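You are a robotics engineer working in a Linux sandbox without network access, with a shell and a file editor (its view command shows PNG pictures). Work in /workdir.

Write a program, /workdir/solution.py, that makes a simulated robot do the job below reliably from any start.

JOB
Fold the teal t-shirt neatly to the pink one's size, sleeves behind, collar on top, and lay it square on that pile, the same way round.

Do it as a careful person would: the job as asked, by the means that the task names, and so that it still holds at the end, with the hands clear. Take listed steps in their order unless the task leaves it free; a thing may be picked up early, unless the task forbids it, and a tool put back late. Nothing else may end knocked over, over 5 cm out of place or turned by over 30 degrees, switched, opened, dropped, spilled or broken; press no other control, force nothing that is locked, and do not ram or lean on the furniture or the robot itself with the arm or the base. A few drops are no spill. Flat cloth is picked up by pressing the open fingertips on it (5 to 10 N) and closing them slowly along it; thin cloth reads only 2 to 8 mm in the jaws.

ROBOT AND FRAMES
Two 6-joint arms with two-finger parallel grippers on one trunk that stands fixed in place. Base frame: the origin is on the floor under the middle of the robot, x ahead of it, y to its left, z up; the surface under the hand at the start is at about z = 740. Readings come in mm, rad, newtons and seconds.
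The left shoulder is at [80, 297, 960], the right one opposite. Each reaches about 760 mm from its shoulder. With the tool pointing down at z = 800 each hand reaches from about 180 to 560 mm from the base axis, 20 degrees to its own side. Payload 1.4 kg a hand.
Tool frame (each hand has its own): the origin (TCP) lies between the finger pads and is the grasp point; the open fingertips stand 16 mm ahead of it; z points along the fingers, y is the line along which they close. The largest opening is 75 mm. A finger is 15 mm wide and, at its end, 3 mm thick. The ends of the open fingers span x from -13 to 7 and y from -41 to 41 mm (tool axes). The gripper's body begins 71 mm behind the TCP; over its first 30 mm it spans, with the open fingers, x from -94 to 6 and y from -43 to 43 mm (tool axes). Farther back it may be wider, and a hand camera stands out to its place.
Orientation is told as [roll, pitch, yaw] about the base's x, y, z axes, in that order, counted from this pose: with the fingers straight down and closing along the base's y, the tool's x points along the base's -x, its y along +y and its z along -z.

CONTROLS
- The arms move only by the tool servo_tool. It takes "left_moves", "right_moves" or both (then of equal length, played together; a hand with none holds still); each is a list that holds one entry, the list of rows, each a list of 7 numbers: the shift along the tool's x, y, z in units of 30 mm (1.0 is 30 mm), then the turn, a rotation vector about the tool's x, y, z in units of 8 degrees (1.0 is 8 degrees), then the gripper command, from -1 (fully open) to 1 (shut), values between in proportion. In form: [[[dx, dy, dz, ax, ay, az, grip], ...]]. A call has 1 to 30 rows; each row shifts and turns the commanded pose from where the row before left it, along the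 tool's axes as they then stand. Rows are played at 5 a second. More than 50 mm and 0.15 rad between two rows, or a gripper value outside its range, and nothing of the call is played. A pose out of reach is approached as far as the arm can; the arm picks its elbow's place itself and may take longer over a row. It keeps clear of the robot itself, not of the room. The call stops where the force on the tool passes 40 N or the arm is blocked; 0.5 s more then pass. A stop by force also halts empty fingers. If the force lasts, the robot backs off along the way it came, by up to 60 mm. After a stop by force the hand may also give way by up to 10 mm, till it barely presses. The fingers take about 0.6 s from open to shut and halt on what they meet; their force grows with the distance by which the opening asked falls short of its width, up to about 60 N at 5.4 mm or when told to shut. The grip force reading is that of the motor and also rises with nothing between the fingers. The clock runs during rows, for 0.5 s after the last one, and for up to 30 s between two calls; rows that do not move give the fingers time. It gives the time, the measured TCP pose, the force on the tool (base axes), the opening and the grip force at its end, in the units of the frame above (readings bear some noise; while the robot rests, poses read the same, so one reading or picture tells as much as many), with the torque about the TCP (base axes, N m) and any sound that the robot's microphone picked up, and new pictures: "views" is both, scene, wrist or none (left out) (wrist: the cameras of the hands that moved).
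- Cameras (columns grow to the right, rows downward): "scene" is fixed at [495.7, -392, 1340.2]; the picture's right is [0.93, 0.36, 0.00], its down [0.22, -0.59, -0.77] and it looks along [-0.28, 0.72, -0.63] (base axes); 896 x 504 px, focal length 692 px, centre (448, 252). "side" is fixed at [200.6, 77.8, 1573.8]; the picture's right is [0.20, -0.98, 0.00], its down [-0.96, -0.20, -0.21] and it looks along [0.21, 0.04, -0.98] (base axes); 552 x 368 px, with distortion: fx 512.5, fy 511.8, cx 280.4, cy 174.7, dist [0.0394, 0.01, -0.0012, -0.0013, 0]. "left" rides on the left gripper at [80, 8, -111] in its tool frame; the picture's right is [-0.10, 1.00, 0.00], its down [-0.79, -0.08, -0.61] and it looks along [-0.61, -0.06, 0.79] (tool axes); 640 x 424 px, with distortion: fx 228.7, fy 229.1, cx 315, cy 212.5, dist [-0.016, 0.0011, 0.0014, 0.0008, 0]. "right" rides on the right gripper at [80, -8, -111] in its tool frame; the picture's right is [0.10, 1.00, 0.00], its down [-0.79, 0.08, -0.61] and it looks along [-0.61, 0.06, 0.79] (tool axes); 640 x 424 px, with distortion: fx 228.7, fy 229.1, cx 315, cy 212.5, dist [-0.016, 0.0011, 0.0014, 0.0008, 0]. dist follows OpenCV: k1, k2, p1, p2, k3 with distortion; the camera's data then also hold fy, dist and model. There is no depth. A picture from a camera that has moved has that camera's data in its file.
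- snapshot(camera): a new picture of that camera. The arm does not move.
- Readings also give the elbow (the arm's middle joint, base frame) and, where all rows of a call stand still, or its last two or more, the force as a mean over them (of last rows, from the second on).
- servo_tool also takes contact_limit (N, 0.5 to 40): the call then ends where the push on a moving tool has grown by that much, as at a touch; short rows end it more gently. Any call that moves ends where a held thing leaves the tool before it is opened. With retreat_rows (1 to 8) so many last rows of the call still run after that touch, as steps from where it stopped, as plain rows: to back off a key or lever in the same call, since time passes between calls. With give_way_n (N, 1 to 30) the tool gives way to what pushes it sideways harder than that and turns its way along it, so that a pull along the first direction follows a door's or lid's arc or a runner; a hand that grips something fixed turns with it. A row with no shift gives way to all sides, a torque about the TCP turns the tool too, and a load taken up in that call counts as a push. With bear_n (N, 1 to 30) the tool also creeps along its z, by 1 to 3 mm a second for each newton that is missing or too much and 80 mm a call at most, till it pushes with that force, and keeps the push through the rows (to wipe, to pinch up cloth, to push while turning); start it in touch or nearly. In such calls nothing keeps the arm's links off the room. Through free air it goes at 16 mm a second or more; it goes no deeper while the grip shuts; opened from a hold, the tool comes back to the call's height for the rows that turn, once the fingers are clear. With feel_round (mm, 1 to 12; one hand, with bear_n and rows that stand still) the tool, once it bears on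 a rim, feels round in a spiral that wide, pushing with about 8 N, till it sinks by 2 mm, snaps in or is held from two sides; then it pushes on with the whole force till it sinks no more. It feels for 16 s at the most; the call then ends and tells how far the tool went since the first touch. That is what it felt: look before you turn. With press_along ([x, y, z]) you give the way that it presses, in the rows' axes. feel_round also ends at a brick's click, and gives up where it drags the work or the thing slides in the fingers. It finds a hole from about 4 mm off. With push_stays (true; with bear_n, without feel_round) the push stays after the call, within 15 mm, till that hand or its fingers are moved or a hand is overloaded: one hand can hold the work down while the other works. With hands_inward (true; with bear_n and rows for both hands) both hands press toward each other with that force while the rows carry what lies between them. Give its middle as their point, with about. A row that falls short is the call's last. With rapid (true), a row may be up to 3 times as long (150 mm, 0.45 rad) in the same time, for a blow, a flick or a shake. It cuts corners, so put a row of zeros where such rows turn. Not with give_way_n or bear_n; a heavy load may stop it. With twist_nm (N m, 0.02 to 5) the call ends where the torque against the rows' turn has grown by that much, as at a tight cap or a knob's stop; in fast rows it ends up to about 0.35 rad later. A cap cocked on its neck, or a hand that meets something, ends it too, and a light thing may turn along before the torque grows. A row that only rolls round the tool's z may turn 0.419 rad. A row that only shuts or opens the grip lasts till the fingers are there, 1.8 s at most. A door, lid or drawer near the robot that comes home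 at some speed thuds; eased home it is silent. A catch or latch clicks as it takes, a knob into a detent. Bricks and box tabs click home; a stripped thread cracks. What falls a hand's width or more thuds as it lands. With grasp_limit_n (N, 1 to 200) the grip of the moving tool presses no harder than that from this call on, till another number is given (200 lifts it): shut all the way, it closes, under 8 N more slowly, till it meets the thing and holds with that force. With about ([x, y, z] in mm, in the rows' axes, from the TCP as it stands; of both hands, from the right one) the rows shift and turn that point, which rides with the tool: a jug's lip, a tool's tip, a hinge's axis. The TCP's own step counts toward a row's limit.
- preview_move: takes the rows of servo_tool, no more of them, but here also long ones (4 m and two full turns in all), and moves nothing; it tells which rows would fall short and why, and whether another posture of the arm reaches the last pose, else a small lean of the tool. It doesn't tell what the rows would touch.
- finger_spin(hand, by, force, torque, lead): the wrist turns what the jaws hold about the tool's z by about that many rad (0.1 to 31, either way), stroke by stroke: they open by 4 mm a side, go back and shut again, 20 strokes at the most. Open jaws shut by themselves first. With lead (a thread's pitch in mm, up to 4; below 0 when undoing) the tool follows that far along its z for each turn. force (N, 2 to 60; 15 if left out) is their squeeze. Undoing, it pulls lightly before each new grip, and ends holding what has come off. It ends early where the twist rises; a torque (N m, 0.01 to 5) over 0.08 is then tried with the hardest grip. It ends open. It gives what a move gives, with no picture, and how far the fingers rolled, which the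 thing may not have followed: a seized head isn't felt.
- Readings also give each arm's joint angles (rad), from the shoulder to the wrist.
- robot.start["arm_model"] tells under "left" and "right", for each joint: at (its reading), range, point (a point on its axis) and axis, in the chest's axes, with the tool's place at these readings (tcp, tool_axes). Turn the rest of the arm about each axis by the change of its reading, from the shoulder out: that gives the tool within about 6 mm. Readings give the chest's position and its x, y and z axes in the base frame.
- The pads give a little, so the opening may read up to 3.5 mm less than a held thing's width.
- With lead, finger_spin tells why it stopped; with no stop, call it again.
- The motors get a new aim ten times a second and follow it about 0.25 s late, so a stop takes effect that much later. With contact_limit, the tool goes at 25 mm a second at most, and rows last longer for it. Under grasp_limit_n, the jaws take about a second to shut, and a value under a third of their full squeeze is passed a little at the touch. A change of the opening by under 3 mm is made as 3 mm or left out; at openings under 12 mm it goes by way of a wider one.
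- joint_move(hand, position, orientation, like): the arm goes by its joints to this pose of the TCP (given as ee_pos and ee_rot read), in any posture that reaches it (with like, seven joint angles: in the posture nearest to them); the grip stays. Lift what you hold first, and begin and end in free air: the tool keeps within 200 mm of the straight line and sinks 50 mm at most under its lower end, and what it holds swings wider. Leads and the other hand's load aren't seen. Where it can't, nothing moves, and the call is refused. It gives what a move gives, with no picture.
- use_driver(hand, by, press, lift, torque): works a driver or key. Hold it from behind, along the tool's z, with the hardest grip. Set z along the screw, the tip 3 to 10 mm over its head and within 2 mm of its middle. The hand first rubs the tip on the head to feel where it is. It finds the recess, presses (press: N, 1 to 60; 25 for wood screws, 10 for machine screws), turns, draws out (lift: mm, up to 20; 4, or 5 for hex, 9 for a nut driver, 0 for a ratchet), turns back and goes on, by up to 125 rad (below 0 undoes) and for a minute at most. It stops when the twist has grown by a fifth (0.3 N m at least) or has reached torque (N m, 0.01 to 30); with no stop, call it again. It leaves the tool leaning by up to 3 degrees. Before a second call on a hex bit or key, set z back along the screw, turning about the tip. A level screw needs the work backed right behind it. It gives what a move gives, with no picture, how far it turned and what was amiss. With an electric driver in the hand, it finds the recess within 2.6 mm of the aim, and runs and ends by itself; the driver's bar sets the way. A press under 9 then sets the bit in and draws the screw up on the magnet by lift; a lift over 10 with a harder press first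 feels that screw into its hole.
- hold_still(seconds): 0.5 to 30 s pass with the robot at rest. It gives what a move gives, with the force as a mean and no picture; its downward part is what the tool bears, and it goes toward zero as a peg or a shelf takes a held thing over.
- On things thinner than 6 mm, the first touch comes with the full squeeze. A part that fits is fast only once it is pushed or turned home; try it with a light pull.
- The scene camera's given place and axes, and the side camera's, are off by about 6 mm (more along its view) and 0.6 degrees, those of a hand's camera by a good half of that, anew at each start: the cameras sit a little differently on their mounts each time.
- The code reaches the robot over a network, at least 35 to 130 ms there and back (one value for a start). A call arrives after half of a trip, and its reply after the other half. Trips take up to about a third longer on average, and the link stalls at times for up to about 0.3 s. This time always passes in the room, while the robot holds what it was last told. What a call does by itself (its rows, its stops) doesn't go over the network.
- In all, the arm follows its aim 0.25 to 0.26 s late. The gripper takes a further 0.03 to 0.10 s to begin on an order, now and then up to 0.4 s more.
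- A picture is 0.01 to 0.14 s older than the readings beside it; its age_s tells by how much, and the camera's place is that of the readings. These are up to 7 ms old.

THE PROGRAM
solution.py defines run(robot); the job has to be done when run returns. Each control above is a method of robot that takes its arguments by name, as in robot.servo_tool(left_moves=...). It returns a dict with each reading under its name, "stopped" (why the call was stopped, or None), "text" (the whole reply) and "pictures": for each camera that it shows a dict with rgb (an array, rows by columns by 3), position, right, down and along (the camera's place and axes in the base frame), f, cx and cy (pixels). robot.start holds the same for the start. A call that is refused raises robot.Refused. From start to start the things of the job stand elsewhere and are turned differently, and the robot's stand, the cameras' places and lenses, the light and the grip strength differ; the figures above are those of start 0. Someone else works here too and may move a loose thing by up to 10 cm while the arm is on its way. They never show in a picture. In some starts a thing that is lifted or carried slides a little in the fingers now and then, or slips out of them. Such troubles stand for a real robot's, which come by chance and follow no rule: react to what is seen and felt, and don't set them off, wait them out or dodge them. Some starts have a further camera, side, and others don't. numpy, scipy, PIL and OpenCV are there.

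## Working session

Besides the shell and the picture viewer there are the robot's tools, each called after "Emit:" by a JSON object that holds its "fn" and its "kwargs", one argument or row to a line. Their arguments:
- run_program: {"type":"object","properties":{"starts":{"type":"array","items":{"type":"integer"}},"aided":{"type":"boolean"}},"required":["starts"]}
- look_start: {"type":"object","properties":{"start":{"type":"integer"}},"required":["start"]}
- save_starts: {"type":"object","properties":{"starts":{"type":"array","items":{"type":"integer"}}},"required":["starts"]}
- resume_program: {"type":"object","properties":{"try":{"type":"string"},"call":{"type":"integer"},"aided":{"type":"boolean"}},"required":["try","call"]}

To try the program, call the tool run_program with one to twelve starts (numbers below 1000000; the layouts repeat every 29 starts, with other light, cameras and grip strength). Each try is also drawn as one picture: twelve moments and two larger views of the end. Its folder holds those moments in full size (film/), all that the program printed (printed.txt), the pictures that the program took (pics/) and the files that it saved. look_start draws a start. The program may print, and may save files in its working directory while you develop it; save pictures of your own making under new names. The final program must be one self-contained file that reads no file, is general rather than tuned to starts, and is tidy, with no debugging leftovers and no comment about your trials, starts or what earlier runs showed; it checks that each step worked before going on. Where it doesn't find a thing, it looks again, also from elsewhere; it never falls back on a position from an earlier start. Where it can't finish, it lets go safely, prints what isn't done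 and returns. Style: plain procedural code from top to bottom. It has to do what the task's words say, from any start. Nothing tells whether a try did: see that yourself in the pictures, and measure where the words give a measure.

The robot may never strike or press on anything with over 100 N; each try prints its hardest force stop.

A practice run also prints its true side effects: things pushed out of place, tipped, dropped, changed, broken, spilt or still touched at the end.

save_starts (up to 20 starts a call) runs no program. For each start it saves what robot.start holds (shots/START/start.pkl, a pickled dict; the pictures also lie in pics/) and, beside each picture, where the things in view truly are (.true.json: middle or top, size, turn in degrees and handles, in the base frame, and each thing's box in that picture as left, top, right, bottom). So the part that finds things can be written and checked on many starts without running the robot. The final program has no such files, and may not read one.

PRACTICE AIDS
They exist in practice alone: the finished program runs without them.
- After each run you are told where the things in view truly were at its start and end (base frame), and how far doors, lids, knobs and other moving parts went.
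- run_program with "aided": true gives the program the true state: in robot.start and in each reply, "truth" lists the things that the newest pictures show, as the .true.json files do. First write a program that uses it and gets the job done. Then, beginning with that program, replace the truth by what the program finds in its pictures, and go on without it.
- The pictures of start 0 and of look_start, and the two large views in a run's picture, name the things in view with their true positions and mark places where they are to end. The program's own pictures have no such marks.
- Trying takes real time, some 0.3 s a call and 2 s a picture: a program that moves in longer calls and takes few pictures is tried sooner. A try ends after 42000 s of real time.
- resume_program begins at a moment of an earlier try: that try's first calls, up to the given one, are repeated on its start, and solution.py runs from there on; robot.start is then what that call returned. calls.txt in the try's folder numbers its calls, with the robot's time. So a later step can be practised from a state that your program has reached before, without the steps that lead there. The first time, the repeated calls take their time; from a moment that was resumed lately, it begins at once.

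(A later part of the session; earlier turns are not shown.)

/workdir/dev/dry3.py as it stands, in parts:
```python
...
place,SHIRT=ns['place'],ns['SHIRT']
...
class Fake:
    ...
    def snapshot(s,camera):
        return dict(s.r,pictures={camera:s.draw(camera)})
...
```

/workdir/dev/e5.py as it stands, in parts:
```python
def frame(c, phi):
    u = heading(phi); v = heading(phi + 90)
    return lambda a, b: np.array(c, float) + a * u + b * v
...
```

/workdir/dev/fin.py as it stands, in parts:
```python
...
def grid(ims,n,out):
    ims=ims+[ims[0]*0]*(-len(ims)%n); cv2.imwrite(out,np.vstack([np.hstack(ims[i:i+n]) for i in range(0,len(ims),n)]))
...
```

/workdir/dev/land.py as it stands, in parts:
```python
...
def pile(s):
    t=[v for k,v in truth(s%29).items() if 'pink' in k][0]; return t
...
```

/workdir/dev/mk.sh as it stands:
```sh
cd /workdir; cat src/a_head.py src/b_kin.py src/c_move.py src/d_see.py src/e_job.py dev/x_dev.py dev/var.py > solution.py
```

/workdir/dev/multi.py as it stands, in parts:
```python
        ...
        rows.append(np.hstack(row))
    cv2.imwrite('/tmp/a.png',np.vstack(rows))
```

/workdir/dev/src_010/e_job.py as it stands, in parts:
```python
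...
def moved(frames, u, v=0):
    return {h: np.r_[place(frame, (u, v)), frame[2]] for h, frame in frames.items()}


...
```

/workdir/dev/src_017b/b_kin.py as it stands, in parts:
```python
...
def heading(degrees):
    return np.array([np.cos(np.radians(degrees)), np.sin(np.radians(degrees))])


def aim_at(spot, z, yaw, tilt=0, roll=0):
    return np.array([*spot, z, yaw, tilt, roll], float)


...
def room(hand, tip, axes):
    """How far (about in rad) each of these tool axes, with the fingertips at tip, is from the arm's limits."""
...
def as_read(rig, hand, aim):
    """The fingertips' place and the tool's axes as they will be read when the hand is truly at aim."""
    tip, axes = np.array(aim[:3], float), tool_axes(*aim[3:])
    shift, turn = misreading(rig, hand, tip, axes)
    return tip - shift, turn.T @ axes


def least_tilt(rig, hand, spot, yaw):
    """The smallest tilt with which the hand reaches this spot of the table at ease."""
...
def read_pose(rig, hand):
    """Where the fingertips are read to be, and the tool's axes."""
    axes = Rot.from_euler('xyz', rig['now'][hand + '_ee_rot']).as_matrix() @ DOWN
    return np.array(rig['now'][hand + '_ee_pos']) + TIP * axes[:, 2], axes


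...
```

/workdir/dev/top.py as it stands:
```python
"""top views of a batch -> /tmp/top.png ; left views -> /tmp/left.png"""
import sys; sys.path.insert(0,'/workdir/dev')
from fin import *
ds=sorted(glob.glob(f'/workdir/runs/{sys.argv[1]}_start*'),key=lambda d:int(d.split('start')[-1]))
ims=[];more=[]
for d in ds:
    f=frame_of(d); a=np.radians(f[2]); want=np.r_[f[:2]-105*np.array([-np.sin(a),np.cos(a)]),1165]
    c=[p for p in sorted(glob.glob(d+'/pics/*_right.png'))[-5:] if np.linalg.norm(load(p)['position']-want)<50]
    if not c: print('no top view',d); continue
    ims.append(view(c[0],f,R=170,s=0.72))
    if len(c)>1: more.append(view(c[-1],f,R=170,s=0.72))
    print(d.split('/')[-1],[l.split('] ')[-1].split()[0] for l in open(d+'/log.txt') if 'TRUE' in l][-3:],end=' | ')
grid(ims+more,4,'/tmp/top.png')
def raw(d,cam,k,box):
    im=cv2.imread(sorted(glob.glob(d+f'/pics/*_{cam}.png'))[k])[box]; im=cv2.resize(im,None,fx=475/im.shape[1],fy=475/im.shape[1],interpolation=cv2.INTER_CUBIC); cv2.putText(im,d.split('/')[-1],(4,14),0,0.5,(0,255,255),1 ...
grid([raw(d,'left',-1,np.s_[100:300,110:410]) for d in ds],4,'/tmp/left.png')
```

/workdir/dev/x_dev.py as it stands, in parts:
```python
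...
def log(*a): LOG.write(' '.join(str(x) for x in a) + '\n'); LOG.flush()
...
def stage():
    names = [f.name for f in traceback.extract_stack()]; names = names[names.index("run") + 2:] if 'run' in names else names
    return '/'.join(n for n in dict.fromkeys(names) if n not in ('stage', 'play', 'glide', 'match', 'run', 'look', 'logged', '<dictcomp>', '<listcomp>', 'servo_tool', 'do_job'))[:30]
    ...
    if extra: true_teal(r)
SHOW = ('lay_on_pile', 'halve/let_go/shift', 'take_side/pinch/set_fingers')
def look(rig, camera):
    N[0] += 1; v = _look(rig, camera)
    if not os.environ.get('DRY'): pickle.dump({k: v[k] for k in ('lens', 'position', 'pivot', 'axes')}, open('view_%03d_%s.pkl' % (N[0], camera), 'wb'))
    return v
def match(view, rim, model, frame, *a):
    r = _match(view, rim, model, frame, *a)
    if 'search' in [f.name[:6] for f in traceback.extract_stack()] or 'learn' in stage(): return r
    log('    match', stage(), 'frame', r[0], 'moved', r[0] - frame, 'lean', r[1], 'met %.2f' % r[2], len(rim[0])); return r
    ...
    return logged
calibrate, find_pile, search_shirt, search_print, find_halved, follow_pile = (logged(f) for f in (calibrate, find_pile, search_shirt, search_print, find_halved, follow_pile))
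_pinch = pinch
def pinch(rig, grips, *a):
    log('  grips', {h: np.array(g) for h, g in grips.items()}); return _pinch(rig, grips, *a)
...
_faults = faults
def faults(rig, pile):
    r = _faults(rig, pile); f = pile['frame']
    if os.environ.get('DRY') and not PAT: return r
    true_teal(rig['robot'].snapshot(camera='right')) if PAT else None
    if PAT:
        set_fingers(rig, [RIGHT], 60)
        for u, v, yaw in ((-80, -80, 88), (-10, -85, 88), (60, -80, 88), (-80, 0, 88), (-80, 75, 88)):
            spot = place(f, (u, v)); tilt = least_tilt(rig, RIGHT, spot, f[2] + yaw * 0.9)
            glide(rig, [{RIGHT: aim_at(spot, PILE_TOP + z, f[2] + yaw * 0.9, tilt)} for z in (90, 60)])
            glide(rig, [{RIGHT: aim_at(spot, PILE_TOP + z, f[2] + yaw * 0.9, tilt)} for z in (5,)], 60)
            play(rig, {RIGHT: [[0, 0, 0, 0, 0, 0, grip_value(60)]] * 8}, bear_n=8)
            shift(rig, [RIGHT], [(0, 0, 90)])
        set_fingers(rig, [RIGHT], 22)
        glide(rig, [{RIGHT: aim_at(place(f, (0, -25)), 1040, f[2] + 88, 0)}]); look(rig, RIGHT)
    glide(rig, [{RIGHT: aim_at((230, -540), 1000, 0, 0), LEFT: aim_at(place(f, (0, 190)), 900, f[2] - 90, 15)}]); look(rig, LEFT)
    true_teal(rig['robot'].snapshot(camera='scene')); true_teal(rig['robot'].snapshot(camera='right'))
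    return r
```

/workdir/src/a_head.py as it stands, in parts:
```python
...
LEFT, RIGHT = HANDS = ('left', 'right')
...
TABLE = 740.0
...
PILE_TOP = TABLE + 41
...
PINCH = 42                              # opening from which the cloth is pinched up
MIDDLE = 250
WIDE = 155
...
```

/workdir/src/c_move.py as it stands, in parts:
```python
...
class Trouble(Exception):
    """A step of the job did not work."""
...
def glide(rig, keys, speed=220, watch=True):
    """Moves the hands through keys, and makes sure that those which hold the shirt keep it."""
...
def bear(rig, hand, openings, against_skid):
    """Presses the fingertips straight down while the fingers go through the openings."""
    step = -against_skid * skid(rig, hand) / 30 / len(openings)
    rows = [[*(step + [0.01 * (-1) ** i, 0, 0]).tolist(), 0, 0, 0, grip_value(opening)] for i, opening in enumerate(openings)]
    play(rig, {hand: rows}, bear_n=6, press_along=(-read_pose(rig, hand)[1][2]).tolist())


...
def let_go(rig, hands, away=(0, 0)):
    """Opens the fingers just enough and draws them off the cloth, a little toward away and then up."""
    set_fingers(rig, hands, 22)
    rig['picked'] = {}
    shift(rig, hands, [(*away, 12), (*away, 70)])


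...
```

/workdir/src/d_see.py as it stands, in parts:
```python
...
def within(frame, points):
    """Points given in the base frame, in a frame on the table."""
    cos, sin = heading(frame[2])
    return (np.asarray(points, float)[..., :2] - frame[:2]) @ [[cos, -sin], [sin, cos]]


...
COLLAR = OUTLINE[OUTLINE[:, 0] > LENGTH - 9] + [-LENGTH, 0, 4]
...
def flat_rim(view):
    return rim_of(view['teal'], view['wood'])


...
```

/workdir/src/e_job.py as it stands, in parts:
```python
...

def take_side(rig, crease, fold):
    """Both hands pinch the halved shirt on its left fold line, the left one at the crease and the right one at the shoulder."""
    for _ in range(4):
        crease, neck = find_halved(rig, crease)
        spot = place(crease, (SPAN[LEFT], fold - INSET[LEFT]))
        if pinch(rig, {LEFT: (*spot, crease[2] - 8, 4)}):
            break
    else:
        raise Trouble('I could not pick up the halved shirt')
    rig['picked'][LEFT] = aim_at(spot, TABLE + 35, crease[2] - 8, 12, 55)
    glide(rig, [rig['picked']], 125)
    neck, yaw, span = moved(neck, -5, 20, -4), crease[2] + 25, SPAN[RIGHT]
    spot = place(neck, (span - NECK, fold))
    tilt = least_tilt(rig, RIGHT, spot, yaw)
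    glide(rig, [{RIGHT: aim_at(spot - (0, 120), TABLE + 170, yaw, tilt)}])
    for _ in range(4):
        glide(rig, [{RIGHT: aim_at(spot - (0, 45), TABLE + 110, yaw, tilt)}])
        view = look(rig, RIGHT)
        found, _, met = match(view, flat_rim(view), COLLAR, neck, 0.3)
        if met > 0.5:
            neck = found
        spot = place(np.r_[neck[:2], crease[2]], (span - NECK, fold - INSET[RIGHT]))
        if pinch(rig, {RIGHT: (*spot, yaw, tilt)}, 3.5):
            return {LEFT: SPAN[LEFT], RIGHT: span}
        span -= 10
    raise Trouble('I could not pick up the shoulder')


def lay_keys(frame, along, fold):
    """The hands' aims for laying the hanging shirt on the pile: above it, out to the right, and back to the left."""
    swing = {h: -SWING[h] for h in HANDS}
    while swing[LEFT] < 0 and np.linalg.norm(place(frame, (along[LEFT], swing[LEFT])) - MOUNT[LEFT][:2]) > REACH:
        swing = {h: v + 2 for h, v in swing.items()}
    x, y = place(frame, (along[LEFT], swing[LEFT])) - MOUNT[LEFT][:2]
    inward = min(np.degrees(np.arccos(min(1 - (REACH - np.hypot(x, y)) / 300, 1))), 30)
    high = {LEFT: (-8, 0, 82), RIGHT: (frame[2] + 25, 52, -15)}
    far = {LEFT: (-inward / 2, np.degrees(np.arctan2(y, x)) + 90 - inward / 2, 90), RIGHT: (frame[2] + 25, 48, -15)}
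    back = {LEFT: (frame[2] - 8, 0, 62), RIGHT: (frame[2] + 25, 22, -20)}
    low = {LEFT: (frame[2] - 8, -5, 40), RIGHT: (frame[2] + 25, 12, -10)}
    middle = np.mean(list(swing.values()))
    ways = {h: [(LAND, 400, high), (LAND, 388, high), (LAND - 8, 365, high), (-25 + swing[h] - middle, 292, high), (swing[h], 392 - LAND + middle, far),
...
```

```bash
cd /workdir; cp -r src dev/src_018; python3 - <<'E'
import re
p='src/e_job.py'; s=open(p).read()
a=s.index('def take_side'); b=s.index('def faults')
s=s[:a]+'''def take_side(rig, crease, fold):
    """Both hands pinch the halved shirt on its left fold line, the left one at the crease and the right one at the shoulder.

    Returns where they hold it, as u from the middle of its length.
    """
    for _ in range(4):
        crease, neck = find_halved(rig, crease)
        spot = place(crease, (EDGE, fold + OUTSET))
        if pinch(rig, {LEFT: (*spot, crease[2] - 8, 4)}):
            break
    else:
        raise Trouble('I could not pick up the halved shirt')
    length = within(crease, neck)[0]
    rig['picked'][LEFT] = aim_at(spot, TABLE + 35, crease[2] - 8, 12, 55)
    glide(rig, [rig['picked']], 125)
    neck, yaw = moved(neck, -5, 20, -4), crease[2] + 25
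    spot = place(neck, (-SHOULDER, fold))
    tilt = least_tilt(rig, RIGHT, spot, yaw)
    glide(rig, [{RIGHT: aim_at(spot - (0, 120), TABLE + 170, yaw, tilt)}])
    for short in SHOULDER + 10 * np.arange(4):
        glide(rig, [{RIGHT: aim_at(spot - (0, 45), TABLE + 110, yaw, tilt)}])
        view = look(rig, RIGHT)
        found, _, met = match(view, flat_rim(view), COLLAR, neck, 0.3)
        if met > 0.5:
            neck = found
        spot = place(np.r_[neck[:2], crease[2]], (-short, fold))
        if pinch(rig, {RIGHT: (*spot, yaw, tilt)}, 3.5):
            return {LEFT: EDGE - length / 2, RIGHT: length / 2 - short + STRETCH}
    raise Trouble('I could not pick up the shoulder')


def widest_swing(rig, frame, u):
    """How far to the right of the pile's middle the left hand reaches, and with which turn about the vertical."""
    for swing in range(SWING, 30, -2):
        for turn in range(-12, SPLAY + 1, 2):
            tip, axes = as_read(rig, LEFT, aim_at(place(frame, (u, -swing)), PILE_TOP + 220, frame[2], turn, 90))
            if room(LEFT, tip, axes[None])[0] > 0.035:
                return swing, turn
    raise Trouble('the pile is out of reach')


def lay_keys(rig, frame, held, fold):
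    """The hands' aims for laying the hanging shirt on the pile: above it, out to the right, and back to the left."""
    swing, turn = widest_swing(rig, frame, held[LEFT] + AHEAD)
    high = {LEFT: (-8, 0, 82), RIGHT: (frame[2] + 25, 52, -15)}
    far = {LEFT: (frame[2], turn, 90), RIGHT: (frame[2] + 18, 56, -4)}
    over = {LEFT: (frame[2] - 8, 0, 80), RIGHT: (frame[2] + 25, 38, -18)}
    back = {LEFT: (frame[2] - 8, 0, 62), RIGHT: (frame[2] + 25, 22, -20)}
    low = {LEFT: (frame[2] - 8, -5, 40), RIGHT: (frame[2] + 25, 12, -10)}
    slant = np.sqrt(CHORD ** 2 - (swing - 20) ** 2)
    if DRAG:
        way = [(135, 400, high), (135, 370, high), (60, slant + 15, high), (10, slant, high)]
    else:
        way = [(LAND, 400, high), (LAND, 388, high), (LAND - 8, 365, high), (-15, 284, high)]
    way += [(-swing, slant, far), (-swing, 208, far), (-40, 178, over), (20, 125, back), (62, 72, back), (fold - 25, 35, low), (fold - 10, 18, low)]
    return [{h: aim_at(place(frame, (held[h] + AHEAD, v)), PILE_TOP + height, *turns[h]) for h in HANDS} for v, height, turns in way]


def lay_on_pile(rig, held, pile, fold):
    """Hangs the halved shirt from its left fold line and lays it on the pile to and fro, so that both sides end up behind."""
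    start, end = dict(rig['aim']), lay_keys(rig, pile['frame'], held, fold)[0]

    def between(way, turned, z):
        return {h: np.r_[start[h][:2] + way * (end[h] - start[h])[:2], z, start[h][3:] + turned * (end[h] - start[h])[3:]] for h in HANDS}

    glide(rig, [between(0.05, 0.3, TABLE + 170), between(0.2, 0.8, TABLE + 350), between(0.45, 0.8, PILE_TOP + 400)], 125)
    pile['frame'] = follow_pile(rig, pile)
    keys = lay_keys(rig, pile['frame'], held, fold)
    glide(rig, keys[:1], 125)
    glide(rig, keys[1:6], SPEED, watch=False)
    glide(rig, keys[6:], SPEED, watch=False)
    let_go(rig, HANDS, 22 * heading(pile['frame'][2] + 90))


'''+s[b:]
open(p,'w').write(s)
p='src/a_head.py'; s=open(p).read()
a=s.index('MIDDLE = 250')
s=s[:a]+'''MIDDLE = 257
WIDE = 155
EDGE = 3
SHOULDER = 36
OUTSET = 8
STRETCH = 4
AHEAD = 6
NARROWER = 6
TAUT = 3
LAND = 93
SWING = 110
SPLAY = 4
CHORD = 258
DRAG = 0
SPEED = 110
'''
open(p,'w').write(s)
E
python3 - <<'E'
p='/workdir/dev/x_dev.py'; s=open(p).read()
s=s.replace("SHOW = ('lay_on_pile', 'halve/let_go/shift', 'take_side/pinch/set_fingers')","SHOW = ('lay_on_pile', 'halve/let_go/shift', 'take_side/pinch/set_fingers')\n_bear = bear\ndef bear(rig, hand, *a):\n    def shot(n):\n        if not os.environ.get('DRY') and 'take_side' in stage():\n            p = rig['robot'].snapshot(camera=hand)['pictures'][hand]; cv2.imwrite('b_%s_%03d_%s.png' % (hand, N[0], n), p['rgb'][..., ::-1]); pickle.dump(({k: v for k, v in p.items() if k != 'rgb'}, read_pose(rig, hand), rig['errors'][hand], rig['now'][hand + '_grip_width']), open('b_%s_%03d_%s.pkl' % (hand, N[0], n), 'wb'))\n    shot('open' if a[0][-1] else 'down'); _bear(rig, hand, *a)\n    if not a[0][-1]: shot('shut')")
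s=s.replace("find_halved, follow_pile = (","find_halved, follow_pile, widest_swing, take_side = (").replace("find_halved, follow_pile))","find_halved, follow_pile, widest_swing, take_side))")
open(p,'w').write(s)
E
cat > dev/var.py <<'E'
VAR = {35: dict(EDGE=2), 38: dict(EDGE=-3), 34: dict(EDGE=2, DRAG=1), 28: dict(EDGE=-3, DRAG=1), 27: dict(EDGE=2), 21: dict(EDGE=-3),
       29: dict(EDGE=2, DRAG=1), 32: dict(EDGE=-3, DRAG=1), 43: dict(EDGE=2), 45: dict(EDGE=-3), 20: dict(EDGE=2, DRAG=1), 44: dict(EDGE=-3, DRAG=1)}
E
bash dev/mk.sh; sed -i 's/-253/-260/g; s/u>253/u>260/' dev/dry3.py; run(){ cd /tmp/dry/$1; shift; for s in "$@"; do python3 /workdir/dev/dry3.py $s 2>&1 | grep '<<<\|Not\|Error' | cut -c1-120 | head -3; echo $s $(grep -E 'widest|= take_side' log.txt | sort -u | tr -s ' \n' ' '); done; }; (run a 35 38 34 28 27 21) & (run b 29 32 43 45 20 44); wait
```

```text
29 = take_side {'left': np.float64(-108.12838515138087), 'right': np.float64(78.12838515138087)} = widest_swing (110, -4)
35 = take_side {'left': np.float64(-108.4562953466936), 'right': np.float64(78.4562953466936)} = widest_swing (110, -10)
38 = take_side {'left': np.float64(-112.77139065268298), 'right': np.float64(77.77139065268298)} = widest_swing (110, -6)
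32 = take_side {'left': np.float64(-113.55838770609374), 'right': np.float64(78.55838770609374)} = widest_swing (110, -4)
34 = take_side {'left': np.float64(-108.32989260566072), 'right': np.float64(78.32989260566072)} = widest_swing (110, -4)
43 = take_side {'left': np.float64(-108.58926842568846), 'right': np.float64(78.58926842568846)} = widest_swing (110, -4)
28 = take_side {'left': np.float64(-113.27477573804202), 'right': np.float64(78.27477573804202)} = widest_swing (110, 0)
45 lay_on_pile                  rows 16 gap 30@0 margin {'l': 0.36, 'r': 0.56} body {'l': -5, 'r': 99} wall 135 lean {'l
45 lay_on_pile/let_go/set_fingers rows 2 gap 58@0 margin {'l': 0.96, 'r': 0.91} body {'l': -4, 'r': 99} wall 122 lean {'
45 lay_on_pile/let_go/shift     rows 5 gap 58@4 margin {'l': 0.97, 'r': 0.67} body {'l': -4, 'r': 99} wall 164 lean {'l'
45 = take_side {'left': np.float64(-113.09976471018001), 'right': np.float64(78.09976471018001)} = widest_swing (110, -12)
27 = take_side {'left': np.float64(-108.26792630253674), 'right': np.float64(78.26792630253674)} = widest_swing (84, 4)
20 = take_side {'left': np.float64(-108.51800371806804), 'right': np.float64(78.51800371806804)} = widest_swing (62, 4)
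21 = take_side {'left': np.float64(-113.5426008679516), 'right': np.float64(78.5426008679516)} = widest_swing (80, 4)
44 = take_side {'left': np.float64(-113.2046784075503), 'right': np.float64(78.2046784075503)} = widest_swing (110, -12)
```

```bash
cd /workdir; sed -i 's/^SPLAY = 4/SPLAY = 10/' src/a_head.py; sed -i 's/low = {LEFT: (frame\[2\] - 8, -5, 40)/low = {LEFT: (frame[2] - 8, -9, 38)/' src/e_job.py; bash dev/mk.sh; run(){ cd /tmp/dry/$1; shift; for s in "$@"; do python3 /workdir/dev/dry3.py $s 2>&1 | grep '<<<\|Not\|Error' | cut -c1-120 | head -3; echo $s $(grep -E 'widest' log.txt | sort -u | tr -s ' \n' ' '); done; }; (run a 27 21) & (run b 45 20); wait
```

```text
27 = widest_swing (98, 10)
45 lay_on_pile                  rows 16 gap 30@0 margin {'l': 0.36, 'r': 0.56} body {'l': -5, 'r': 99} wall 135 lean {'l
45 lay_on_pile/let_go/set_fingers rows 2 gap 44@0 margin {'l': 0.92, 'r': 0.91} body {'l': -3, 'r': 99} wall 118 lean {'
45 lay_on_pile/let_go/shift     rows 5 gap 43@4 margin {'l': 0.93, 'r': 0.67} body {'l': -3, 'r': 99} wall 157 lean {'l'
45 = widest_swing (110, -12)
21 = widest_swing (86, 10)
20 = widest_swing (72, 10)
```

Emit:
{"fn": "run_program", "kwargs": {
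  "starts": [35,38,34,28,27,21,29,32,43,45,20,44],
  "aided": true
}}

```text
start 35: the program ran to its end; ended at 162 s after 98 calls; force stops 0; side effects: none; picture: runs/020_start35/film.png
truly, at the start (base frame, mm): teal t-shirt middle [450.0, 137.0, 742.0], its own corners (two of the hem, then the upper outer ends) [[204.0, 338.0, 742.0], [178.0, -25.0, 743.0], [556.0, -146.0, 743.0], [596.0, 402.0, 743.0]], the middle of its top edge [673.0, 121.0, 742.0], 100% lying open; folded pink t-shirt middle [360.0, -296.0, 771.0], turned -100.0 degrees; folded grey t-shirt middle [358.0, -299.0, 750.0], turned -102.0 degrees
truly, at the end (base frame, mm): teal t-shirt middle [346.0, -304.0, 792.0], its own corners (two of the hem, then the upper outer ends) [[476.0, -242.0, 783.0], [438.0, -357.0, 783.0], [342.0, -289.0, 783.0], [382.0, -304.0, 782.0]], the middle of its top edge [464.0, -316.0, 789.0], 30% lying open; folded pink t-shirt middle [360.0, -296.0, 771.0], turned -100.0 degrees; folded grey t-shirt middle [358.0, -299.0, 750.0], turned -102.0 degrees
truly, parts that move: white card box inner wall turns from 90 (shut) to 0 (open) degrees: 0 at the start, 0 to 0 on the way, 0 at the end; white card box wall top turns from 90 (shut) to 0 (open) degrees: 0 at the start, 0 to 0 on the way, 0 at the end; white card box right front ear turns from 90 (shut) to 0 (open) degrees: 0 at the start, 0 to 0 on the way, 0 at the end; white card box front wall turns from 90 (shut) to 0 (open) degrees: -0 at the start, -0 to -0 on the way, -0 at the end; white card box left front ear turns from 90 (shut) to 0 (open) degrees: 0 at the start, 0 to 0 on the way, 0 at the end; white card box right side turns from 90 (shut) to 0 (open) degrees: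 0 at the start, 0 to 0 on the way, 0 at the end; white card box left side turns from 90 (shut) to 0 (open) degrees: 0 at the start, 0 to 0 on the way, 0 at the end; white card box back wall turns from 90 (shut) to 0 (open) degrees: -0 at the start, -0 to -0 on the way, -0 at the end
Its far, left, near and right edges lie 1, -1, 6 and 26 mm beyond those of the pink shirt; its collar is -11 mm off the middle.
Not done: it is not of the pink shirt's size; it is not square on the pile.

start 38: the program ran to its end; ended at 163 s after 98 calls; force stops 0; side effects: none; picture: runs/020_start38/film.png
truly, at the start (base frame, mm): teal t-shirt middle [485.0, 134.0, 742.0], its own corners (two of the hem, then the upper outer ends) [[212.0, 296.0, 742.0], [240.0, -68.0, 743.0], [632.0, -130.0, 743.0], [591.0, 417.0, 743.0]], the middle of its top edge [708.0, 150.0, 742.0], 100% lying open; folded pink t-shirt middle [391.0, -295.0, 771.0], turned -102.0 degrees; folded grey t-shirt middle [389.0, -296.0, 750.0], turned -105.0 degrees
truly, at the end (base frame, mm): teal t-shirt middle [395.0, -301.0, 796.0], its own corners (two of the hem, then the upper outer ends) [[514.0, -265.0, 783.0], [486.0, -337.0, 783.0], [395.0, -268.0, 782.0], [422.0, -325.0, 798.0]], the middle of its top edge [506.0, -329.0, 785.0], 26% lying open; folded pink t-shirt middle [391.0, -295.0, 771.0], turned -102.0 degrees; folded grey t-shirt middle [389.0, -296.0, 750.0], turned -105.0 degrees
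truly, parts that move: white card box right front ear turns from 90 (shut) to 0 (open) degrees: 0 at the start, 0 to 0 on the way, 0 at the end; white card box inner wall turns from 90 (shut) to 0 (open) degrees: 0 at the start, 0 to 0 on the way, 0 at the end; white card box wall top turns from 90 (shut) to 0 (open) degrees: 0 at the start, 0 to 0 on the way, 0 at the end; white card box front wall turns from 90 (shut) to 0 (open) degrees: -0 at the start, -0 to -0 on the way, -0 at the end; white card box right side turns from 90 (shut) to 0 (open) degrees: 0 at the start, 0 to 0 on the way, 0 at the end; white card box left front ear turns from 90 (shut) to 0 (open) degrees: 0 at the start, 0 to 0 on the way, 0 at the end; white card box left side turns from 90 (shut) to 0 (open) degrees: 0 at the start, 0 to 0 on the way, 0 at the end; white card box right back ear turns from 90 (shut) to 0 (open) degrees: 0 at the start, 0 to 0 on the way, 0 at the end
Its far, left, near and right edges lie 16, 4, -22 and 17 mm beyond those of the pink shirt; its collar is -2 mm off the middle.
Done: the teal t-shirt lies folded on the pile.

start 34: the program ran to its end; ended at 161 s after 98 calls; force stops 0; side effects: none; picture: runs/020_start34/film.png
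truly, at the start (base frame, mm): teal t-shirt middle [447.0, 95.0, 742.0], its own corners (two of the hem, then the upper outer ends) [[187.0, 277.0, 742.0], [187.0, -87.0, 743.0], [574.0, -180.0, 743.0], [574.0, 369.0, 743.0]], the middle of its top edge [671.0, 95.0, 742.0], 100% lying open; folded pink t-shirt middle [339.0, -323.0, 771.0], turned -100.0 degrees; folded grey t-shirt middle [337.0, -326.0, 750.0], turned -103.0 degrees
truly, at the end (base frame, mm): teal t-shirt middle [336.0, -325.0, 797.0], its own corners (two of the hem, then the upper outer ends) [[463.0, -283.0, 783.0], [439.0, -377.0, 783.0], [336.0, -289.0, 782.0], [375.0, -335.0, 782.0]], the middle of its top edge [444.0, -343.0, 789.0], 27% lying open; folded pink t-shirt middle [339.0, -323.0, 771.0], turned -100.0 degrees; folded grey t-shirt middle [337.0, -326.0, 750.0], turned -103.0 degrees
truly, parts that move: white card box inner wall turns from 90 (shut) to 0 (open) degrees: 0 at the start, 0 to 0 on the way, 0 at the end; white card box wall top turns from 90 (shut) to 0 (open) degrees: 0 at the start, 0 to 0 on the way, 0 at the end; white card box right front ear turns from 90 (shut) to 0 (open) degrees: 0 at the start, 0 to 0 on the way, 0 at the end; white card box front wall turns from 90 (shut) to 0 (open) degrees: -0 at the start, -0 to -0 on the way, -0 at the end; white card box left front ear turns from 90 (shut) to 0 (open) degrees: 0 at the start, 0 to 0 on the way, 0 at the end; white card box right side turns from 90 (shut) to 0 (open) degrees: 0 at the start, 0 to 0 on the way, 0 at the end; white card box left side turns from 90 (shut) to 0 (open) degrees: 0 at the start, 0 to 0 on the way, 0 at the end; white card box right back ear turns from 90 (shut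) to 0 (open) degrees: 0 at the start, 0 to 0 on the way, 0 at the end
Its far, left, near and right edges lie 8, 12, -12 and 7 mm beyond those of the pink shirt; its collar is 0 mm off the middle.
Done: the teal t-shirt lies folded on the pile.

start 28: the program ran to its end; ended at 159 s after 98 calls; force stops 0; side effects: none; picture: runs/020_start28/film.png
truly, at the start (base frame, mm): teal t-shirt middle [492.0, 179.0, 742.0], its own corners (two of the hem, then the upper outer ends) [[234.0, 363.0, 742.0], [231.0, -1.0, 743.0], [616.0, -97.0, 743.0], [621.0, 452.0, 743.0]], the middle of its top edge [716.0, 177.0, 742.0], 100% lying open; folded pink t-shirt middle [460.0, -272.0, 771.0], turned -91.0 degrees; folded grey t-shirt middle [457.0, -270.0, 750.0], turned -93.0 degrees
truly, at the end (base frame, mm): teal t-shirt middle [461.0, -270.0, 794.0], its own corners (two of the hem, then the upper outer ends) [[578.0, -179.0, 782.0], [542.0, -260.0, 783.0], [456.0, -222.0, 782.0], [490.0, -276.0, 797.0]], the middle of its top edge [582.0, -274.0, 787.0], 29% lying open; folded pink t-shirt middle [460.0, -272.0, 771.0], turned -91.0 degrees; folded grey t-shirt middle [457.0, -270.0, 750.0], turned -93.0 degrees; white card box inner wall middle [363.0, -438.0, 741.0], turned to 0.0 degrees (shut 90.0, open 0.0)
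truly, parts that move: white card box inner wall turns from 90 (shut) to 0 (open) degrees: 0 at the start, 0 to 0 on the way, 0 at the end; white card box right front ear turns from 90 (shut) to 0 (open) degrees: 0 at the start, 0 to 0 on the way, 0 at the end; white card box wall top turns from 90 (shut) to 0 (open) degrees: 0 at the start, 0 to 0 on the way, 0 at the end; white card box front wall turns from 90 (shut) to 0 (open) degrees: -0 at the start, -0 to -0 on the way, -0 at the end; white card box right side turns from 90 (shut) to 0 (open) degrees: 0 at the start, 0 to 0 on the way, 0 at the end; white card box left front ear turns from 90 (shut) to 0 (open) degrees: 0 at the start, 0 to 0 on the way, 0 at the end; white card box right back ear turns from 90 (shut) to 0 (open) degrees: 0 at the start, 0 to 0 on the way, 0 at the end; white card box left side turns from 90 (shut) to 0 (open) degrees: 0 at the start, 0 to 0 on the way, 0 at the end
Its far, left, near and right edges lie 18, 1, 0 and 12 mm beyond those of the pink shirt; its collar is -20 mm off the middle.
Done: the teal t-shirt lies folded on the pile.

start 27: the program ran to its end; ended at 165 s after 98 calls; force stops 0; side effects: none; picture: runs/020_start27/film.png
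truly, at the start (base frame, mm): teal t-shirt middle [545.0, 167.0, 742.0], its own corners (two of the hem, then the upper outer ends) [[285.0, 349.0, 742.0], [285.0, -15.0, 743.0], [672.0, -108.0, 742.0], [672.0, 441.0, 743.0]], the middle of its top edge [769.0, 167.0, 742.0], 100% lying open; folded pink t-shirt middle [463.0, -305.0, 771.0], turned -89.0 degrees; folded grey t-shirt middle [460.0, -301.0, 750.0], turned -92.0 degrees
truly, at the end (base frame, mm): teal t-shirt middle [478.0, -307.0, 798.0], its own corners (two of the hem, then the upper outer ends) [[579.0, -252.0, 783.0], [589.0, -322.0, 772.0], [511.0, -265.0, 782.0], [500.0, -337.0, 801.0]], the middle of its top edge [586.0, -297.0, 786.0], 25% lying open; folded pink t-shirt middle [463.0, -305.0, 771.0], turned -89.0 degrees; folded grey t-shirt middle [460.0, -301.0, 750.0], turned -92.0 degrees
truly, parts that move: white card box inner wall turns from 90 (shut) to 0 (open) degrees: 0 at the start, 0 to 0 on the way, 0 at the end; white card box right front ear turns from 90 (shut) to 0 (open) degrees: 0 at the start, 0 to 0 on the way, 0 at the end; white card box wall top turns from 90 (shut) to 0 (open) degrees: 0 at the start, 0 to 0 on the way, 0 at the end; white card box right side turns from 90 (shut) to 0 (open) degrees: 0 at the start, 0 to 0 on the way, 0 at the end; white card box front wall turns from 90 (shut) to 0 (open) degrees: -0 at the start, -0 to -0 on the way, -0 at the end; white card box right back ear turns from 90 (shut) to 0 (open) degrees: 0 at the start, 0 to 0 on the way, 0 at the end; white card box left front ear turns from 90 (shut) to 0 (open) degrees: 0 at the start, 0 to 0 on the way, 0 at the end; white card box back wall turns from 90 (shut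) to 0 (open) degrees: -0 at the start, -0 to -0 on the way, -0 at the end
Its far, left, near and right edges lie 29, 0, -21 and 0 mm beyond those of the pink shirt; its collar is 6 mm off the middle.
Not done: it is not square on the pile.

start 21: the program ran to its end; ended at 155 s after 98 calls; force stops 0; side effects: none; picture: runs/020_start21/film.png
truly, at the start (base frame, mm): teal t-shirt middle [447.0, 95.0, 742.0], its own corners (two of the hem, then the upper outer ends) [[187.0, 277.0, 742.0], [187.0, -87.0, 743.0], [574.0, -180.0, 743.0], [574.0, 369.0, 743.0]], the middle of its top edge [671.0, 95.0, 742.0], 100% lying open; folded pink t-shirt middle [396.0, -340.0, 771.0], turned -78.0 degrees; folded grey t-shirt middle [396.0, -330.0, 750.0], turned -80.0 degrees
truly, at the end (base frame, mm): teal t-shirt middle [399.0, -332.0, 797.0], its own corners (two of the hem, then the upper outer ends) [[490.0, -234.0, 783.0], [515.0, -318.0, 781.0], [388.0, -275.0, 782.0], [451.0, -308.0, 785.0]], the middle of its top edge [513.0, -326.0, 793.0], 26% lying open; folded pink t-shirt middle [396.0, -340.0, 771.0], turned -78.0 degrees; folded grey t-shirt middle [396.0, -330.0, 750.0], turned -80.0 degrees
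truly, parts that move: white card box inner wall turns from 90 (shut) to 0 (open) degrees: 0 at the start, 0 to 0 on the way, 0 at the end; white card box wall top turns from 90 (shut) to 0 (open) degrees: 0 at the start, 0 to 0 on the way, 0 at the end; white card box right front ear turns from 90 (shut) to 0 (open) degrees: 0 at the start, 0 to 0 on the way, 0 at the end; white card box front wall turns from 90 (shut) to 0 (open) degrees: -0 at the start, -0 to -0 on the way, -0 at the end; white card box left front ear turns from 90 (shut) to 0 (open) degrees: 0 at the start, 0 to 0 on the way, 0 at the end; white card box right side turns from 90 (shut) to 0 (open) degrees: 0 at the start, 0 to 0 on the way, 0 at the end; white card box left side turns from 90 (shut) to 0 (open) degrees: 0 at the start, 0 to 0 on the way, 0 at the end; white card box right back ear turns from 90 (shut) to 0 (open) degrees: 0 at the start, 0 to 0 on the way, 0 at the end
Its far, left, near and right edges lie 15, 13, -3 and -18 mm beyond those of the pink shirt; its collar is -10 mm off the middle.
Done: the teal t-shirt lies folded on the pile.

start 29: the program ran to its end; ended at 161 s after 98 calls; force stops 0; side effects: none; picture: runs/020_start29/film.png
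truly, at the start (base frame, mm): teal t-shirt middle [489.0, 122.0, 742.0], its own corners (two of the hem, then the upper outer ends) [[226.0, 299.0, 742.0], [233.0, -66.0, 743.0], [622.0, -149.0, 743.0], [610.0, 399.0, 743.0]], the middle of its top edge [713.0, 127.0, 742.0], 100% lying open; folded pink t-shirt middle [334.0, -323.0, 771.0], turned -90.0 degrees; folded grey t-shirt middle [332.0, -320.0, 750.0], turned -93.0 degrees
truly, at the end (base frame, mm): teal t-shirt middle [343.0, -329.0, 794.0], its own corners (two of the hem, then the upper outer ends) [[448.0, -262.0, 783.0], [455.0, -360.0, 781.0], [350.0, -292.0, 782.0], [374.0, -322.0, 785.0]], the middle of its top edge [462.0, -316.0, 786.0], 28% lying open; folded pink t-shirt middle [334.0, -323.0, 771.0], turned -90.0 degrees; folded grey t-shirt middle [332.0, -320.0, 750.0], turned -93.0 degrees
truly, parts that move: white card box inner wall turns from 90 (shut) to 0 (open) degrees: 0 at the start, 0 to 0 on the way, 0 at the end; white card box wall top turns from 90 (shut) to 0 (open) degrees: 0 at the start, 0 to 0 on the way, 0 at the end; white card box right front ear turns from 90 (shut) to 0 (open) degrees: 0 at the start, 0 to 0 on the way, 0 at the end; white card box front wall turns from 90 (shut) to 0 (open) degrees: -0 at the start, -0 to -0 on the way, -0 at the end; white card box left front ear turns from 90 (shut) to 0 (open) degrees: 0 at the start, 0 to 0 on the way, 0 at the end; white card box left side turns from 90 (shut) to 0 (open) degrees: 0 at the start, 0 to 0 on the way, 0 at the end; white card box back wall turns from 90 (shut) to 0 (open) degrees: -0 at the start, -0 to -0 on the way, -0 at the end; white card box left back ear turns from 90 (shut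) to 0 (open) degrees: 0 at the start, 0 to 0 on the way, 0 at the end
Its far, left, near and right edges lie 27, 3, -15 and 16 mm beyond those of the pink shirt; its collar is -7 mm off the middle.
Not done: it is not square on the pile.

start 32: the program ran to its end; ended at 162 s after 98 calls; force stops 0; side effects: none; picture: runs/020_start32/film.png
truly, at the start (base frame, mm): teal t-shirt middle [451.0, 185.0, 742.0], its own corners (two of the hem, then the upper outer ends) [[183.0, 354.0, 742.0], [201.0, -10.0, 743.0], [592.0, -82.0, 742.0], [564.0, 466.0, 743.0]], the middle of its top edge [675.0, 197.0, 742.0], 100% lying open; folded pink t-shirt middle [388.0, -301.0, 771.0], turned -100.0 degrees; folded grey t-shirt middle [386.0, -303.0, 750.0], turned -102.0 degrees; white card box inner wall middle [313.0, -438.0, 741.0], turned to 0.0 degrees (shut 90.0, open 0.0)
truly, at the end (base frame, mm): teal t-shirt middle [397.0, -294.0, 795.0], its own corners (two of the hem, then the upper outer ends) [[508.0, -247.0, 783.0], [501.0, -312.0, 785.0], [442.0, -236.0, 782.0], [422.0, -308.0, 793.0]], the middle of its top edge [515.0, -310.0, 785.0], 28% lying open; folded pink t-shirt middle [388.0, -301.0, 771.0], turned -100.0 degrees; folded grey t-shirt middle [386.0, -303.0, 750.0], turned -102.0 degrees; white card box inner wall middle [313.0, -438.0, 741.0], turned to 0.0 degrees (shut 90.0, open 0.0)
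truly, parts that move: white card box inner wall turns from 90 (shut) to 0 (open) degrees: 0 at the start, 0 to 0 on the way, 0 at the end; white card box wall top turns from 90 (shut) to 0 (open) degrees: 0 at the start, 0 to 0 on the way, 0 at the end; white card box right front ear turns from 90 (shut) to 0 (open) degrees: 0 at the start, 0 to 0 on the way, 0 at the end; white card box front wall turns from 90 (shut) to 0 (open) degrees: -0 at the start, -0 to -0 on the way, -0 at the end; white card box right side turns from 90 (shut) to 0 (open) degrees: 0 at the start, 0 to 0 on the way, 0 at the end; white card box left front ear turns from 90 (shut) to 0 (open) degrees: 0 at the start, 0 to 0 on the way, 0 at the end; white card box left side turns from 90 (shut) to 0 (open) degrees: 0 at the start, 0 to 0 on the way, 0 at the end; white card box back wall turns from 90 (shut) to 0 (open) degrees: -0 at the start, -0 to -0 on the way, -0 at the end
Its far, left, near and right edges lie 34, 1, -11 and 3 mm beyond those of the pink shirt; its collar is -12 mm off the middle.
Not done: it is not square on the pile.

start 43: the program ran to its end; ended at 158 s after 98 calls; force stops 0; side effects: none; picture: runs/020_start43/film.png
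truly, at the start (base frame, mm): teal t-shirt middle [472.0, 151.0, 742.0], its own corners (two of the hem, then the upper outer ends) [[218.0, 340.0, 742.0], [207.0, -24.0, 743.0], [591.0, -127.0, 743.0], [606.0, 421.0, 743.0]], the middle of its top edge [696.0, 144.0, 742.0], 100% lying open; folded pink t-shirt middle [374.0, -306.0, 771.0], turned -80.0 degrees; folded grey t-shirt middle [374.0, -296.0, 750.0], turned -83.0 degrees
truly, at the end (base frame, mm): teal t-shirt middle [380.0, -304.0, 796.0], its own corners (two of the hem, then the upper outer ends) [[477.0, -245.0, 783.0], [493.0, -343.0, 783.0], [384.0, -275.0, 782.0], [405.0, -330.0, 787.0]], the middle of its top edge [490.0, -275.0, 786.0], 27% lying open; folded pink t-shirt middle [374.0, -306.0, 771.0], turned -80.0 degrees; folded grey t-shirt middle [374.0, -296.0, 750.0], turned -83.0 degrees
truly, parts that move: white card box inner wall turns from 90 (shut) to 0 (open) degrees: 0 at the start, 0 to 0 on the way, 0 at the end; white card box wall top turns from 90 (shut) to 0 (open) degrees: 0 at the start, 0 to 0 on the way, 0 at the end; white card box front wall turns from 90 (shut) to 0 (open) degrees: -0 at the start, -0 to -0 on the way, -0 at the end; white card box left front ear turns from 90 (shut) to 0 (open) degrees: 0 at the start, 0 to 0 on the way, 0 at the end; white card box left side turns from 90 (shut) to 0 (open) degrees: 0 at the start, 0 to 0 on the way, 0 at the end; white card box back wall turns from 90 (shut) to 0 (open) degrees: -0 at the start, -0 to -0 on the way, -0 at the end; white card box left back ear turns from 90 (shut) to 0 (open) degrees: 0 at the start, 0 to 0 on the way, 0 at the end; white card box right front ear turns from 90 (shut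) to 0 (open) degrees: 0 at the start, 0 to 0 on the way, 0 at the end
Its far, left, near and right edges lie 17, 2, -15 and 2 mm beyond those of the pink shirt; its collar is 8 mm off the middle.
Done: the teal t-shirt lies folded on the pile.

start 45: the program ran to its end; ended at 157 s after 91 calls; force stops 0; side effects: none; picture: runs/020_start45/film.png
truly, at the start (base frame, mm): teal t-shirt middle [480.0, 117.0, 742.0], its own corners (two of the hem, then the upper outer ends) [[220.0, 299.0, 742.0], [221.0, -66.0, 743.0], [607.0, -157.0, 743.0], [606.0, 391.0, 743.0]], the middle of its top edge [704.0, 117.0, 742.0], 100% lying open; folded pink t-shirt middle [312.0, -311.0, 771.0], turned -90.0 degrees; folded grey t-shirt middle [309.0, -309.0, 750.0], turned -93.0 degrees
truly, at the end (base frame, mm): teal t-shirt middle [402.0, 2.0, 750.0], its own corners (two of the hem, then the upper outer ends) [[518.0, 91.0, 741.0], [515.0, -144.0, 745.0], [417.0, -213.0, 784.0], [438.0, 20.0, 742.0]], the middle of its top edge [522.0, 25.0, 746.0], 41% lying open; folded pink t-shirt middle [312.0, -311.0, 771.0], turned -90.0 degrees; folded grey t-shirt middle [309.0, -309.0, 750.0], turned -93.0 degrees
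truly, parts that move: white card box inner wall turns from 90 (shut) to 0 (open) degrees: 0 at the start, 0 to 0 on the way, 0 at the end; white card box wall top turns from 90 (shut) to 0 (open) degrees: 0 at the start, 0 to 0 on the way, 0 at the end; white card box front wall turns from 90 (shut) to 0 (open) degrees: -0 at the start, -0 to -0 on the way, -0 at the end; white card box left front ear turns from 90 (shut) to 0 (open) degrees: 0 at the start, 0 to 0 on the way, 0 at the end; white card box left side turns from 90 (shut) to 0 (open) degrees: 0 at the start, 0 to 0 on the way, 0 at the end; white card box left back ear turns from 90 (shut) to 0 (open) degrees: 0 at the start, 0 to 0 on the way, 0 at the end; white card box back wall turns from 90 (shut) to 0 (open) degrees: -0 at the start, -0 to -0 on the way, -0 at the end; white card box right front ear turns from 90 (shut) to 0 (open) degrees: 0 at the start, 0 to 0 on the way, 0 at the end
Not done: an arm was stopped: stopped in row 15 (left hand): the arm was blocked (arm near the other arm); the commanded pose is now the measured one.

start 20: the program ran to its end; ended at 167 s after 98 calls; force stops 0; side effects: none; picture: runs/020_start20/film.png
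truly, at the start (base frame, mm): teal t-shirt middle [487.0, 140.0, 742.0], its own corners (two of the hem, then the upper outer ends) [[233.0, 330.0, 742.0], [222.0, -35.0, 743.0], [606.0, -138.0, 743.0], [622.0, 410.0, 743.0]], the middle of its top edge [711.0, 133.0, 742.0], 100% lying open; folded pink t-shirt middle [441.0, -340.0, 771.0], turned -86.0 degrees; folded grey t-shirt middle [441.0, -334.0, 750.0], turned -89.0 degrees
truly, at the end (base frame, mm): teal t-shirt middle [445.0, -328.0, 796.0], its own corners (two of the hem, then the upper outer ends) [[546.0, -270.0, 783.0], [554.0, -338.0, 783.0], [470.0, -268.0, 782.0], [478.0, -344.0, 799.0]], the middle of its top edge [550.0, -318.0, 786.0], 27% lying open; folded pink t-shirt middle [441.0, -340.0, 771.0], turned -86.0 degrees; folded grey t-shirt middle [441.0, -334.0, 750.0], turned -89.0 degrees
truly, parts that move: white card box inner wall turns from 90 (shut) to 0 (open) degrees: 0 at the start, 0 to 0 on the way, 0 at the end; white card box wall top turns from 90 (shut) to 0 (open) degrees: 0 at the start, 0 to 0 on the way, 0 at the end; white card box front wall turns from 90 (shut) to 0 (open) degrees: -0 at the start, -0 to -0 on the way, -0 at the end; white card box left front ear turns from 90 (shut) to 0 (open) degrees: 0 at the start, 0 to 0 on the way, 0 at the end; white card box left side turns from 90 (shut) to 0 (open) degrees: 0 at the start, 0 to 0 on the way, 0 at the end; white card box left back ear turns from 90 (shut) to 0 (open) degrees: 0 at the start, 0 to 0 on the way, 0 at the end; white card box back wall turns from 90 (shut) to 0 (open) degrees: -0 at the start, -0 to -0 on the way, -0 at the end; white card box right front ear turns from 90 (shut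) to 0 (open) degrees: 0 at the start, 0 to 0 on the way, 0 at the end
Its far, left, near and right edges lie 13, 7, -6 and -8 mm beyond those of the pink shirt; its collar is -3 mm off the middle.
Done: the teal t-shirt lies folded on the pile.

start 44: the program ran to its end; ended at 158 s after 98 calls; force stops 0; side effects: none; picture: runs/020_start44/film.png
truly, at the start (base frame, mm): teal t-shirt middle [434.0, 184.0, 742.0], its own corners (two of the hem, then the upper outer ends) [[174.0, 366.0, 742.0], [175.0, 1.0, 743.0], [561.0, -90.0, 743.0], [561.0, 458.0, 743.0]], the middle of its top edge [658.0, 184.0, 742.0], 100% lying open; folded pink t-shirt middle [359.0, -287.0, 771.0], turned -97.0 degrees; folded grey t-shirt middle [356.0, -289.0, 750.0], turned -99.0 degrees
truly, at the end (base frame, mm): teal t-shirt middle [340.0, -284.0, 797.0], its own corners (two of the hem, then the upper outer ends) [[473.0, -226.0, 783.0], [433.0, -306.0, 783.0], [332.0, -233.0, 782.0], [397.0, -282.0, 782.0]], the middle of its top edge [446.0, -310.0, 791.0], 27% lying open; folded pink t-shirt middle [359.0, -287.0, 771.0], turned -97.0 degrees; folded grey t-shirt middle [356.0, -289.0, 750.0], turned -99.0 degrees; white card box inner wall middle [313.0, -438.0, 741.0], turned to 0.0 degrees (shut 90.0, open 0.0)
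truly, parts that move: white card box inner wall turns from 90 (shut) to 0 (open) degrees: 0 at the start, 0 to 0 on the way, 0 at the end; white card box wall top turns from 90 (shut) to 0 (open) degrees: 0 at the start, 0 to 0 on the way, 0 at the end; white card box right front ear turns from 90 (shut) to 0 (open) degrees: 0 at the start, 0 to 0 on the way, 0 at the end; white card box front wall turns from 90 (shut) to 0 (open) degrees: -0 at the start, -0 to -0 on the way, -0 at the end; white card box right side turns from 90 (shut) to 0 (open) degrees: 0 at the start, 0 to 0 on the way, 0 at the end; white card box left front ear turns from 90 (shut) to 0 (open) degrees: 0 at the start, 0 to 0 on the way, 0 at the end; white card box left side turns from 90 (shut) to 0 (open) degrees: 0 at the start, 0 to 0 on the way, 0 at the end; white card box right back ear turns from 90 (shut) to 0 (open) degrees: 0 at the start, 0 to 0 on the way, 0 at the end
Its far, left, near and right edges lie -10, 16, 13 and -1 mm beyond those of the pink shirt; its collar is -14 mm off the middle.
Done: the teal t-shirt lies folded on the pile.
```

```bash
cd /workdir; python3 dev/top.py 020; cat > dev/pin.py <<'E'
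import sys; sys.path.insert(0,'/workdir/dev')
from multi import *
def g(im): return (255*(im/max(np.percentile(im,95),1)*0.85).clip(0,1)**0.75).astype(np.uint8)
ims=[]
for d in sorted(glob.glob(f'/workdir/runs/{sys.argv[1]}_start*'),key=lambda d:int(d.split('start')[-1])):
    for w in ('down','shut'):
        im=cv2.imread(sorted(glob.glob(f'{d}/b_left_*_{w}.png'))[-1])[120:230,240:380]; im=cv2.resize(g(im),(316,248),interpolation=cv2.INTER_CUBIC); cv2.putText(im,d.split('start')[-1]+open(d+'/log.txt').readline()[4:-1].replace("'",''),(4,18),0,0.6,(0,0,255),2); ims.append(im)
grid(ims,6,'/tmp/a.png')
E
python3 dev/pin.py 020; echo; grep -A3 'lay_on_pile  ' runs/020_start45/log.txt | tail -12 | cut -c1-200
```

```text
020_start20 ['830.0', '823.0', '823.0'] | 020_start21 ['830.0', '829.0', '829.0'] | 020_start27 ['838.0', '838.0', '838.0'] | 020_start28 ['832.0', '829.0', '829.0'] | 020_start29 ['826.0', '827.0', '827.0'] | 020_start32 ['830.0', '823.0', '823.0'] | 020_start34 ['838.0', '836.0', '836.0'] | 020_start35 ['825.0', '826.0', '826.0'] | 020_start38 ['827.0', '826.0', '826.0'] | 020_start43 ['845.0', '843.0', '843.0'] | 020_start44 ['842.0', '838.0', '838.0'] | no top view /workdir/runs/020_start45

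   TRUE [[471, -11, 1123], [450, -27, 913], [352, -80, 832], [399, 0, 1045]] [470.0, -30.0, 1089.0] 1203.0 wall 2377
    match lay_on_pile/follow_pile frame [ 313.3 -336.2    1.9] moved [  3.5 -12.3  -1. ] lean [ 0.2  0.  -0.5] met 0.95 245
    match lay_on_pile/follow_pile frame [ 313.3 -336.5    1.9] moved [-0.1 57.3 -1. ] lean [ 0.1  0.  -0.4] met 0.95 245
--
 78 lay_on_pile                t=137.4 l [ 195.1 -236.6 1183.2] [-84.  -5. -10.] F [-1.  4. -2.] w 2.2 59.8 
 78 lay_on_pile                t=137.4 r [ 392.5 -227.1 1179. ] [ 23. -47.   8.] F [0. 1. 2.] w 4.8 59.8 
   TRUE [[426, -203, 1129], [412, -220, 920], [319, -272, 834], [354, -181, 1052]] [425.0, -219.0, 1096.0] 1210.0 wall 2541
 79 lay_on_pile                t=141.1 l [ 213.7 -442.7 1005.7] [-92.  -5.  -9.] F [-1.  0. -1.] w 2.2 60.2 stopped in row 15 (left hand): the arm was blocked (arm near the other arm); the commanded p
 79 lay_on_pile                t=141.1 r [ 402.7 -422.3 1004.4] [ 11. -52.  10.] F [-1.  0. -2.] w 4.8 60.2 stopped in row 15 (left hand): the arm was blocked (arm near the other arm); the commanded p
   TRUE [[443, -401, 959], [422, -349, 783], [312, -285, 788], [379, -392, 874]] [441.0, -407.0, 926.0] 1038.0 wall 2728
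 80 put_back                   t=147.8 l [279.9  50.4 807.4] [-65.  -5.  -1.] F [-3. -1.  1.] w 2.2 60.1 
 80 put_back                   t=147.8 r [474.1  71.7 793.7] [ -3. -32.  26.] F [-6. -6. -0.] w 4.8 60.0 
```

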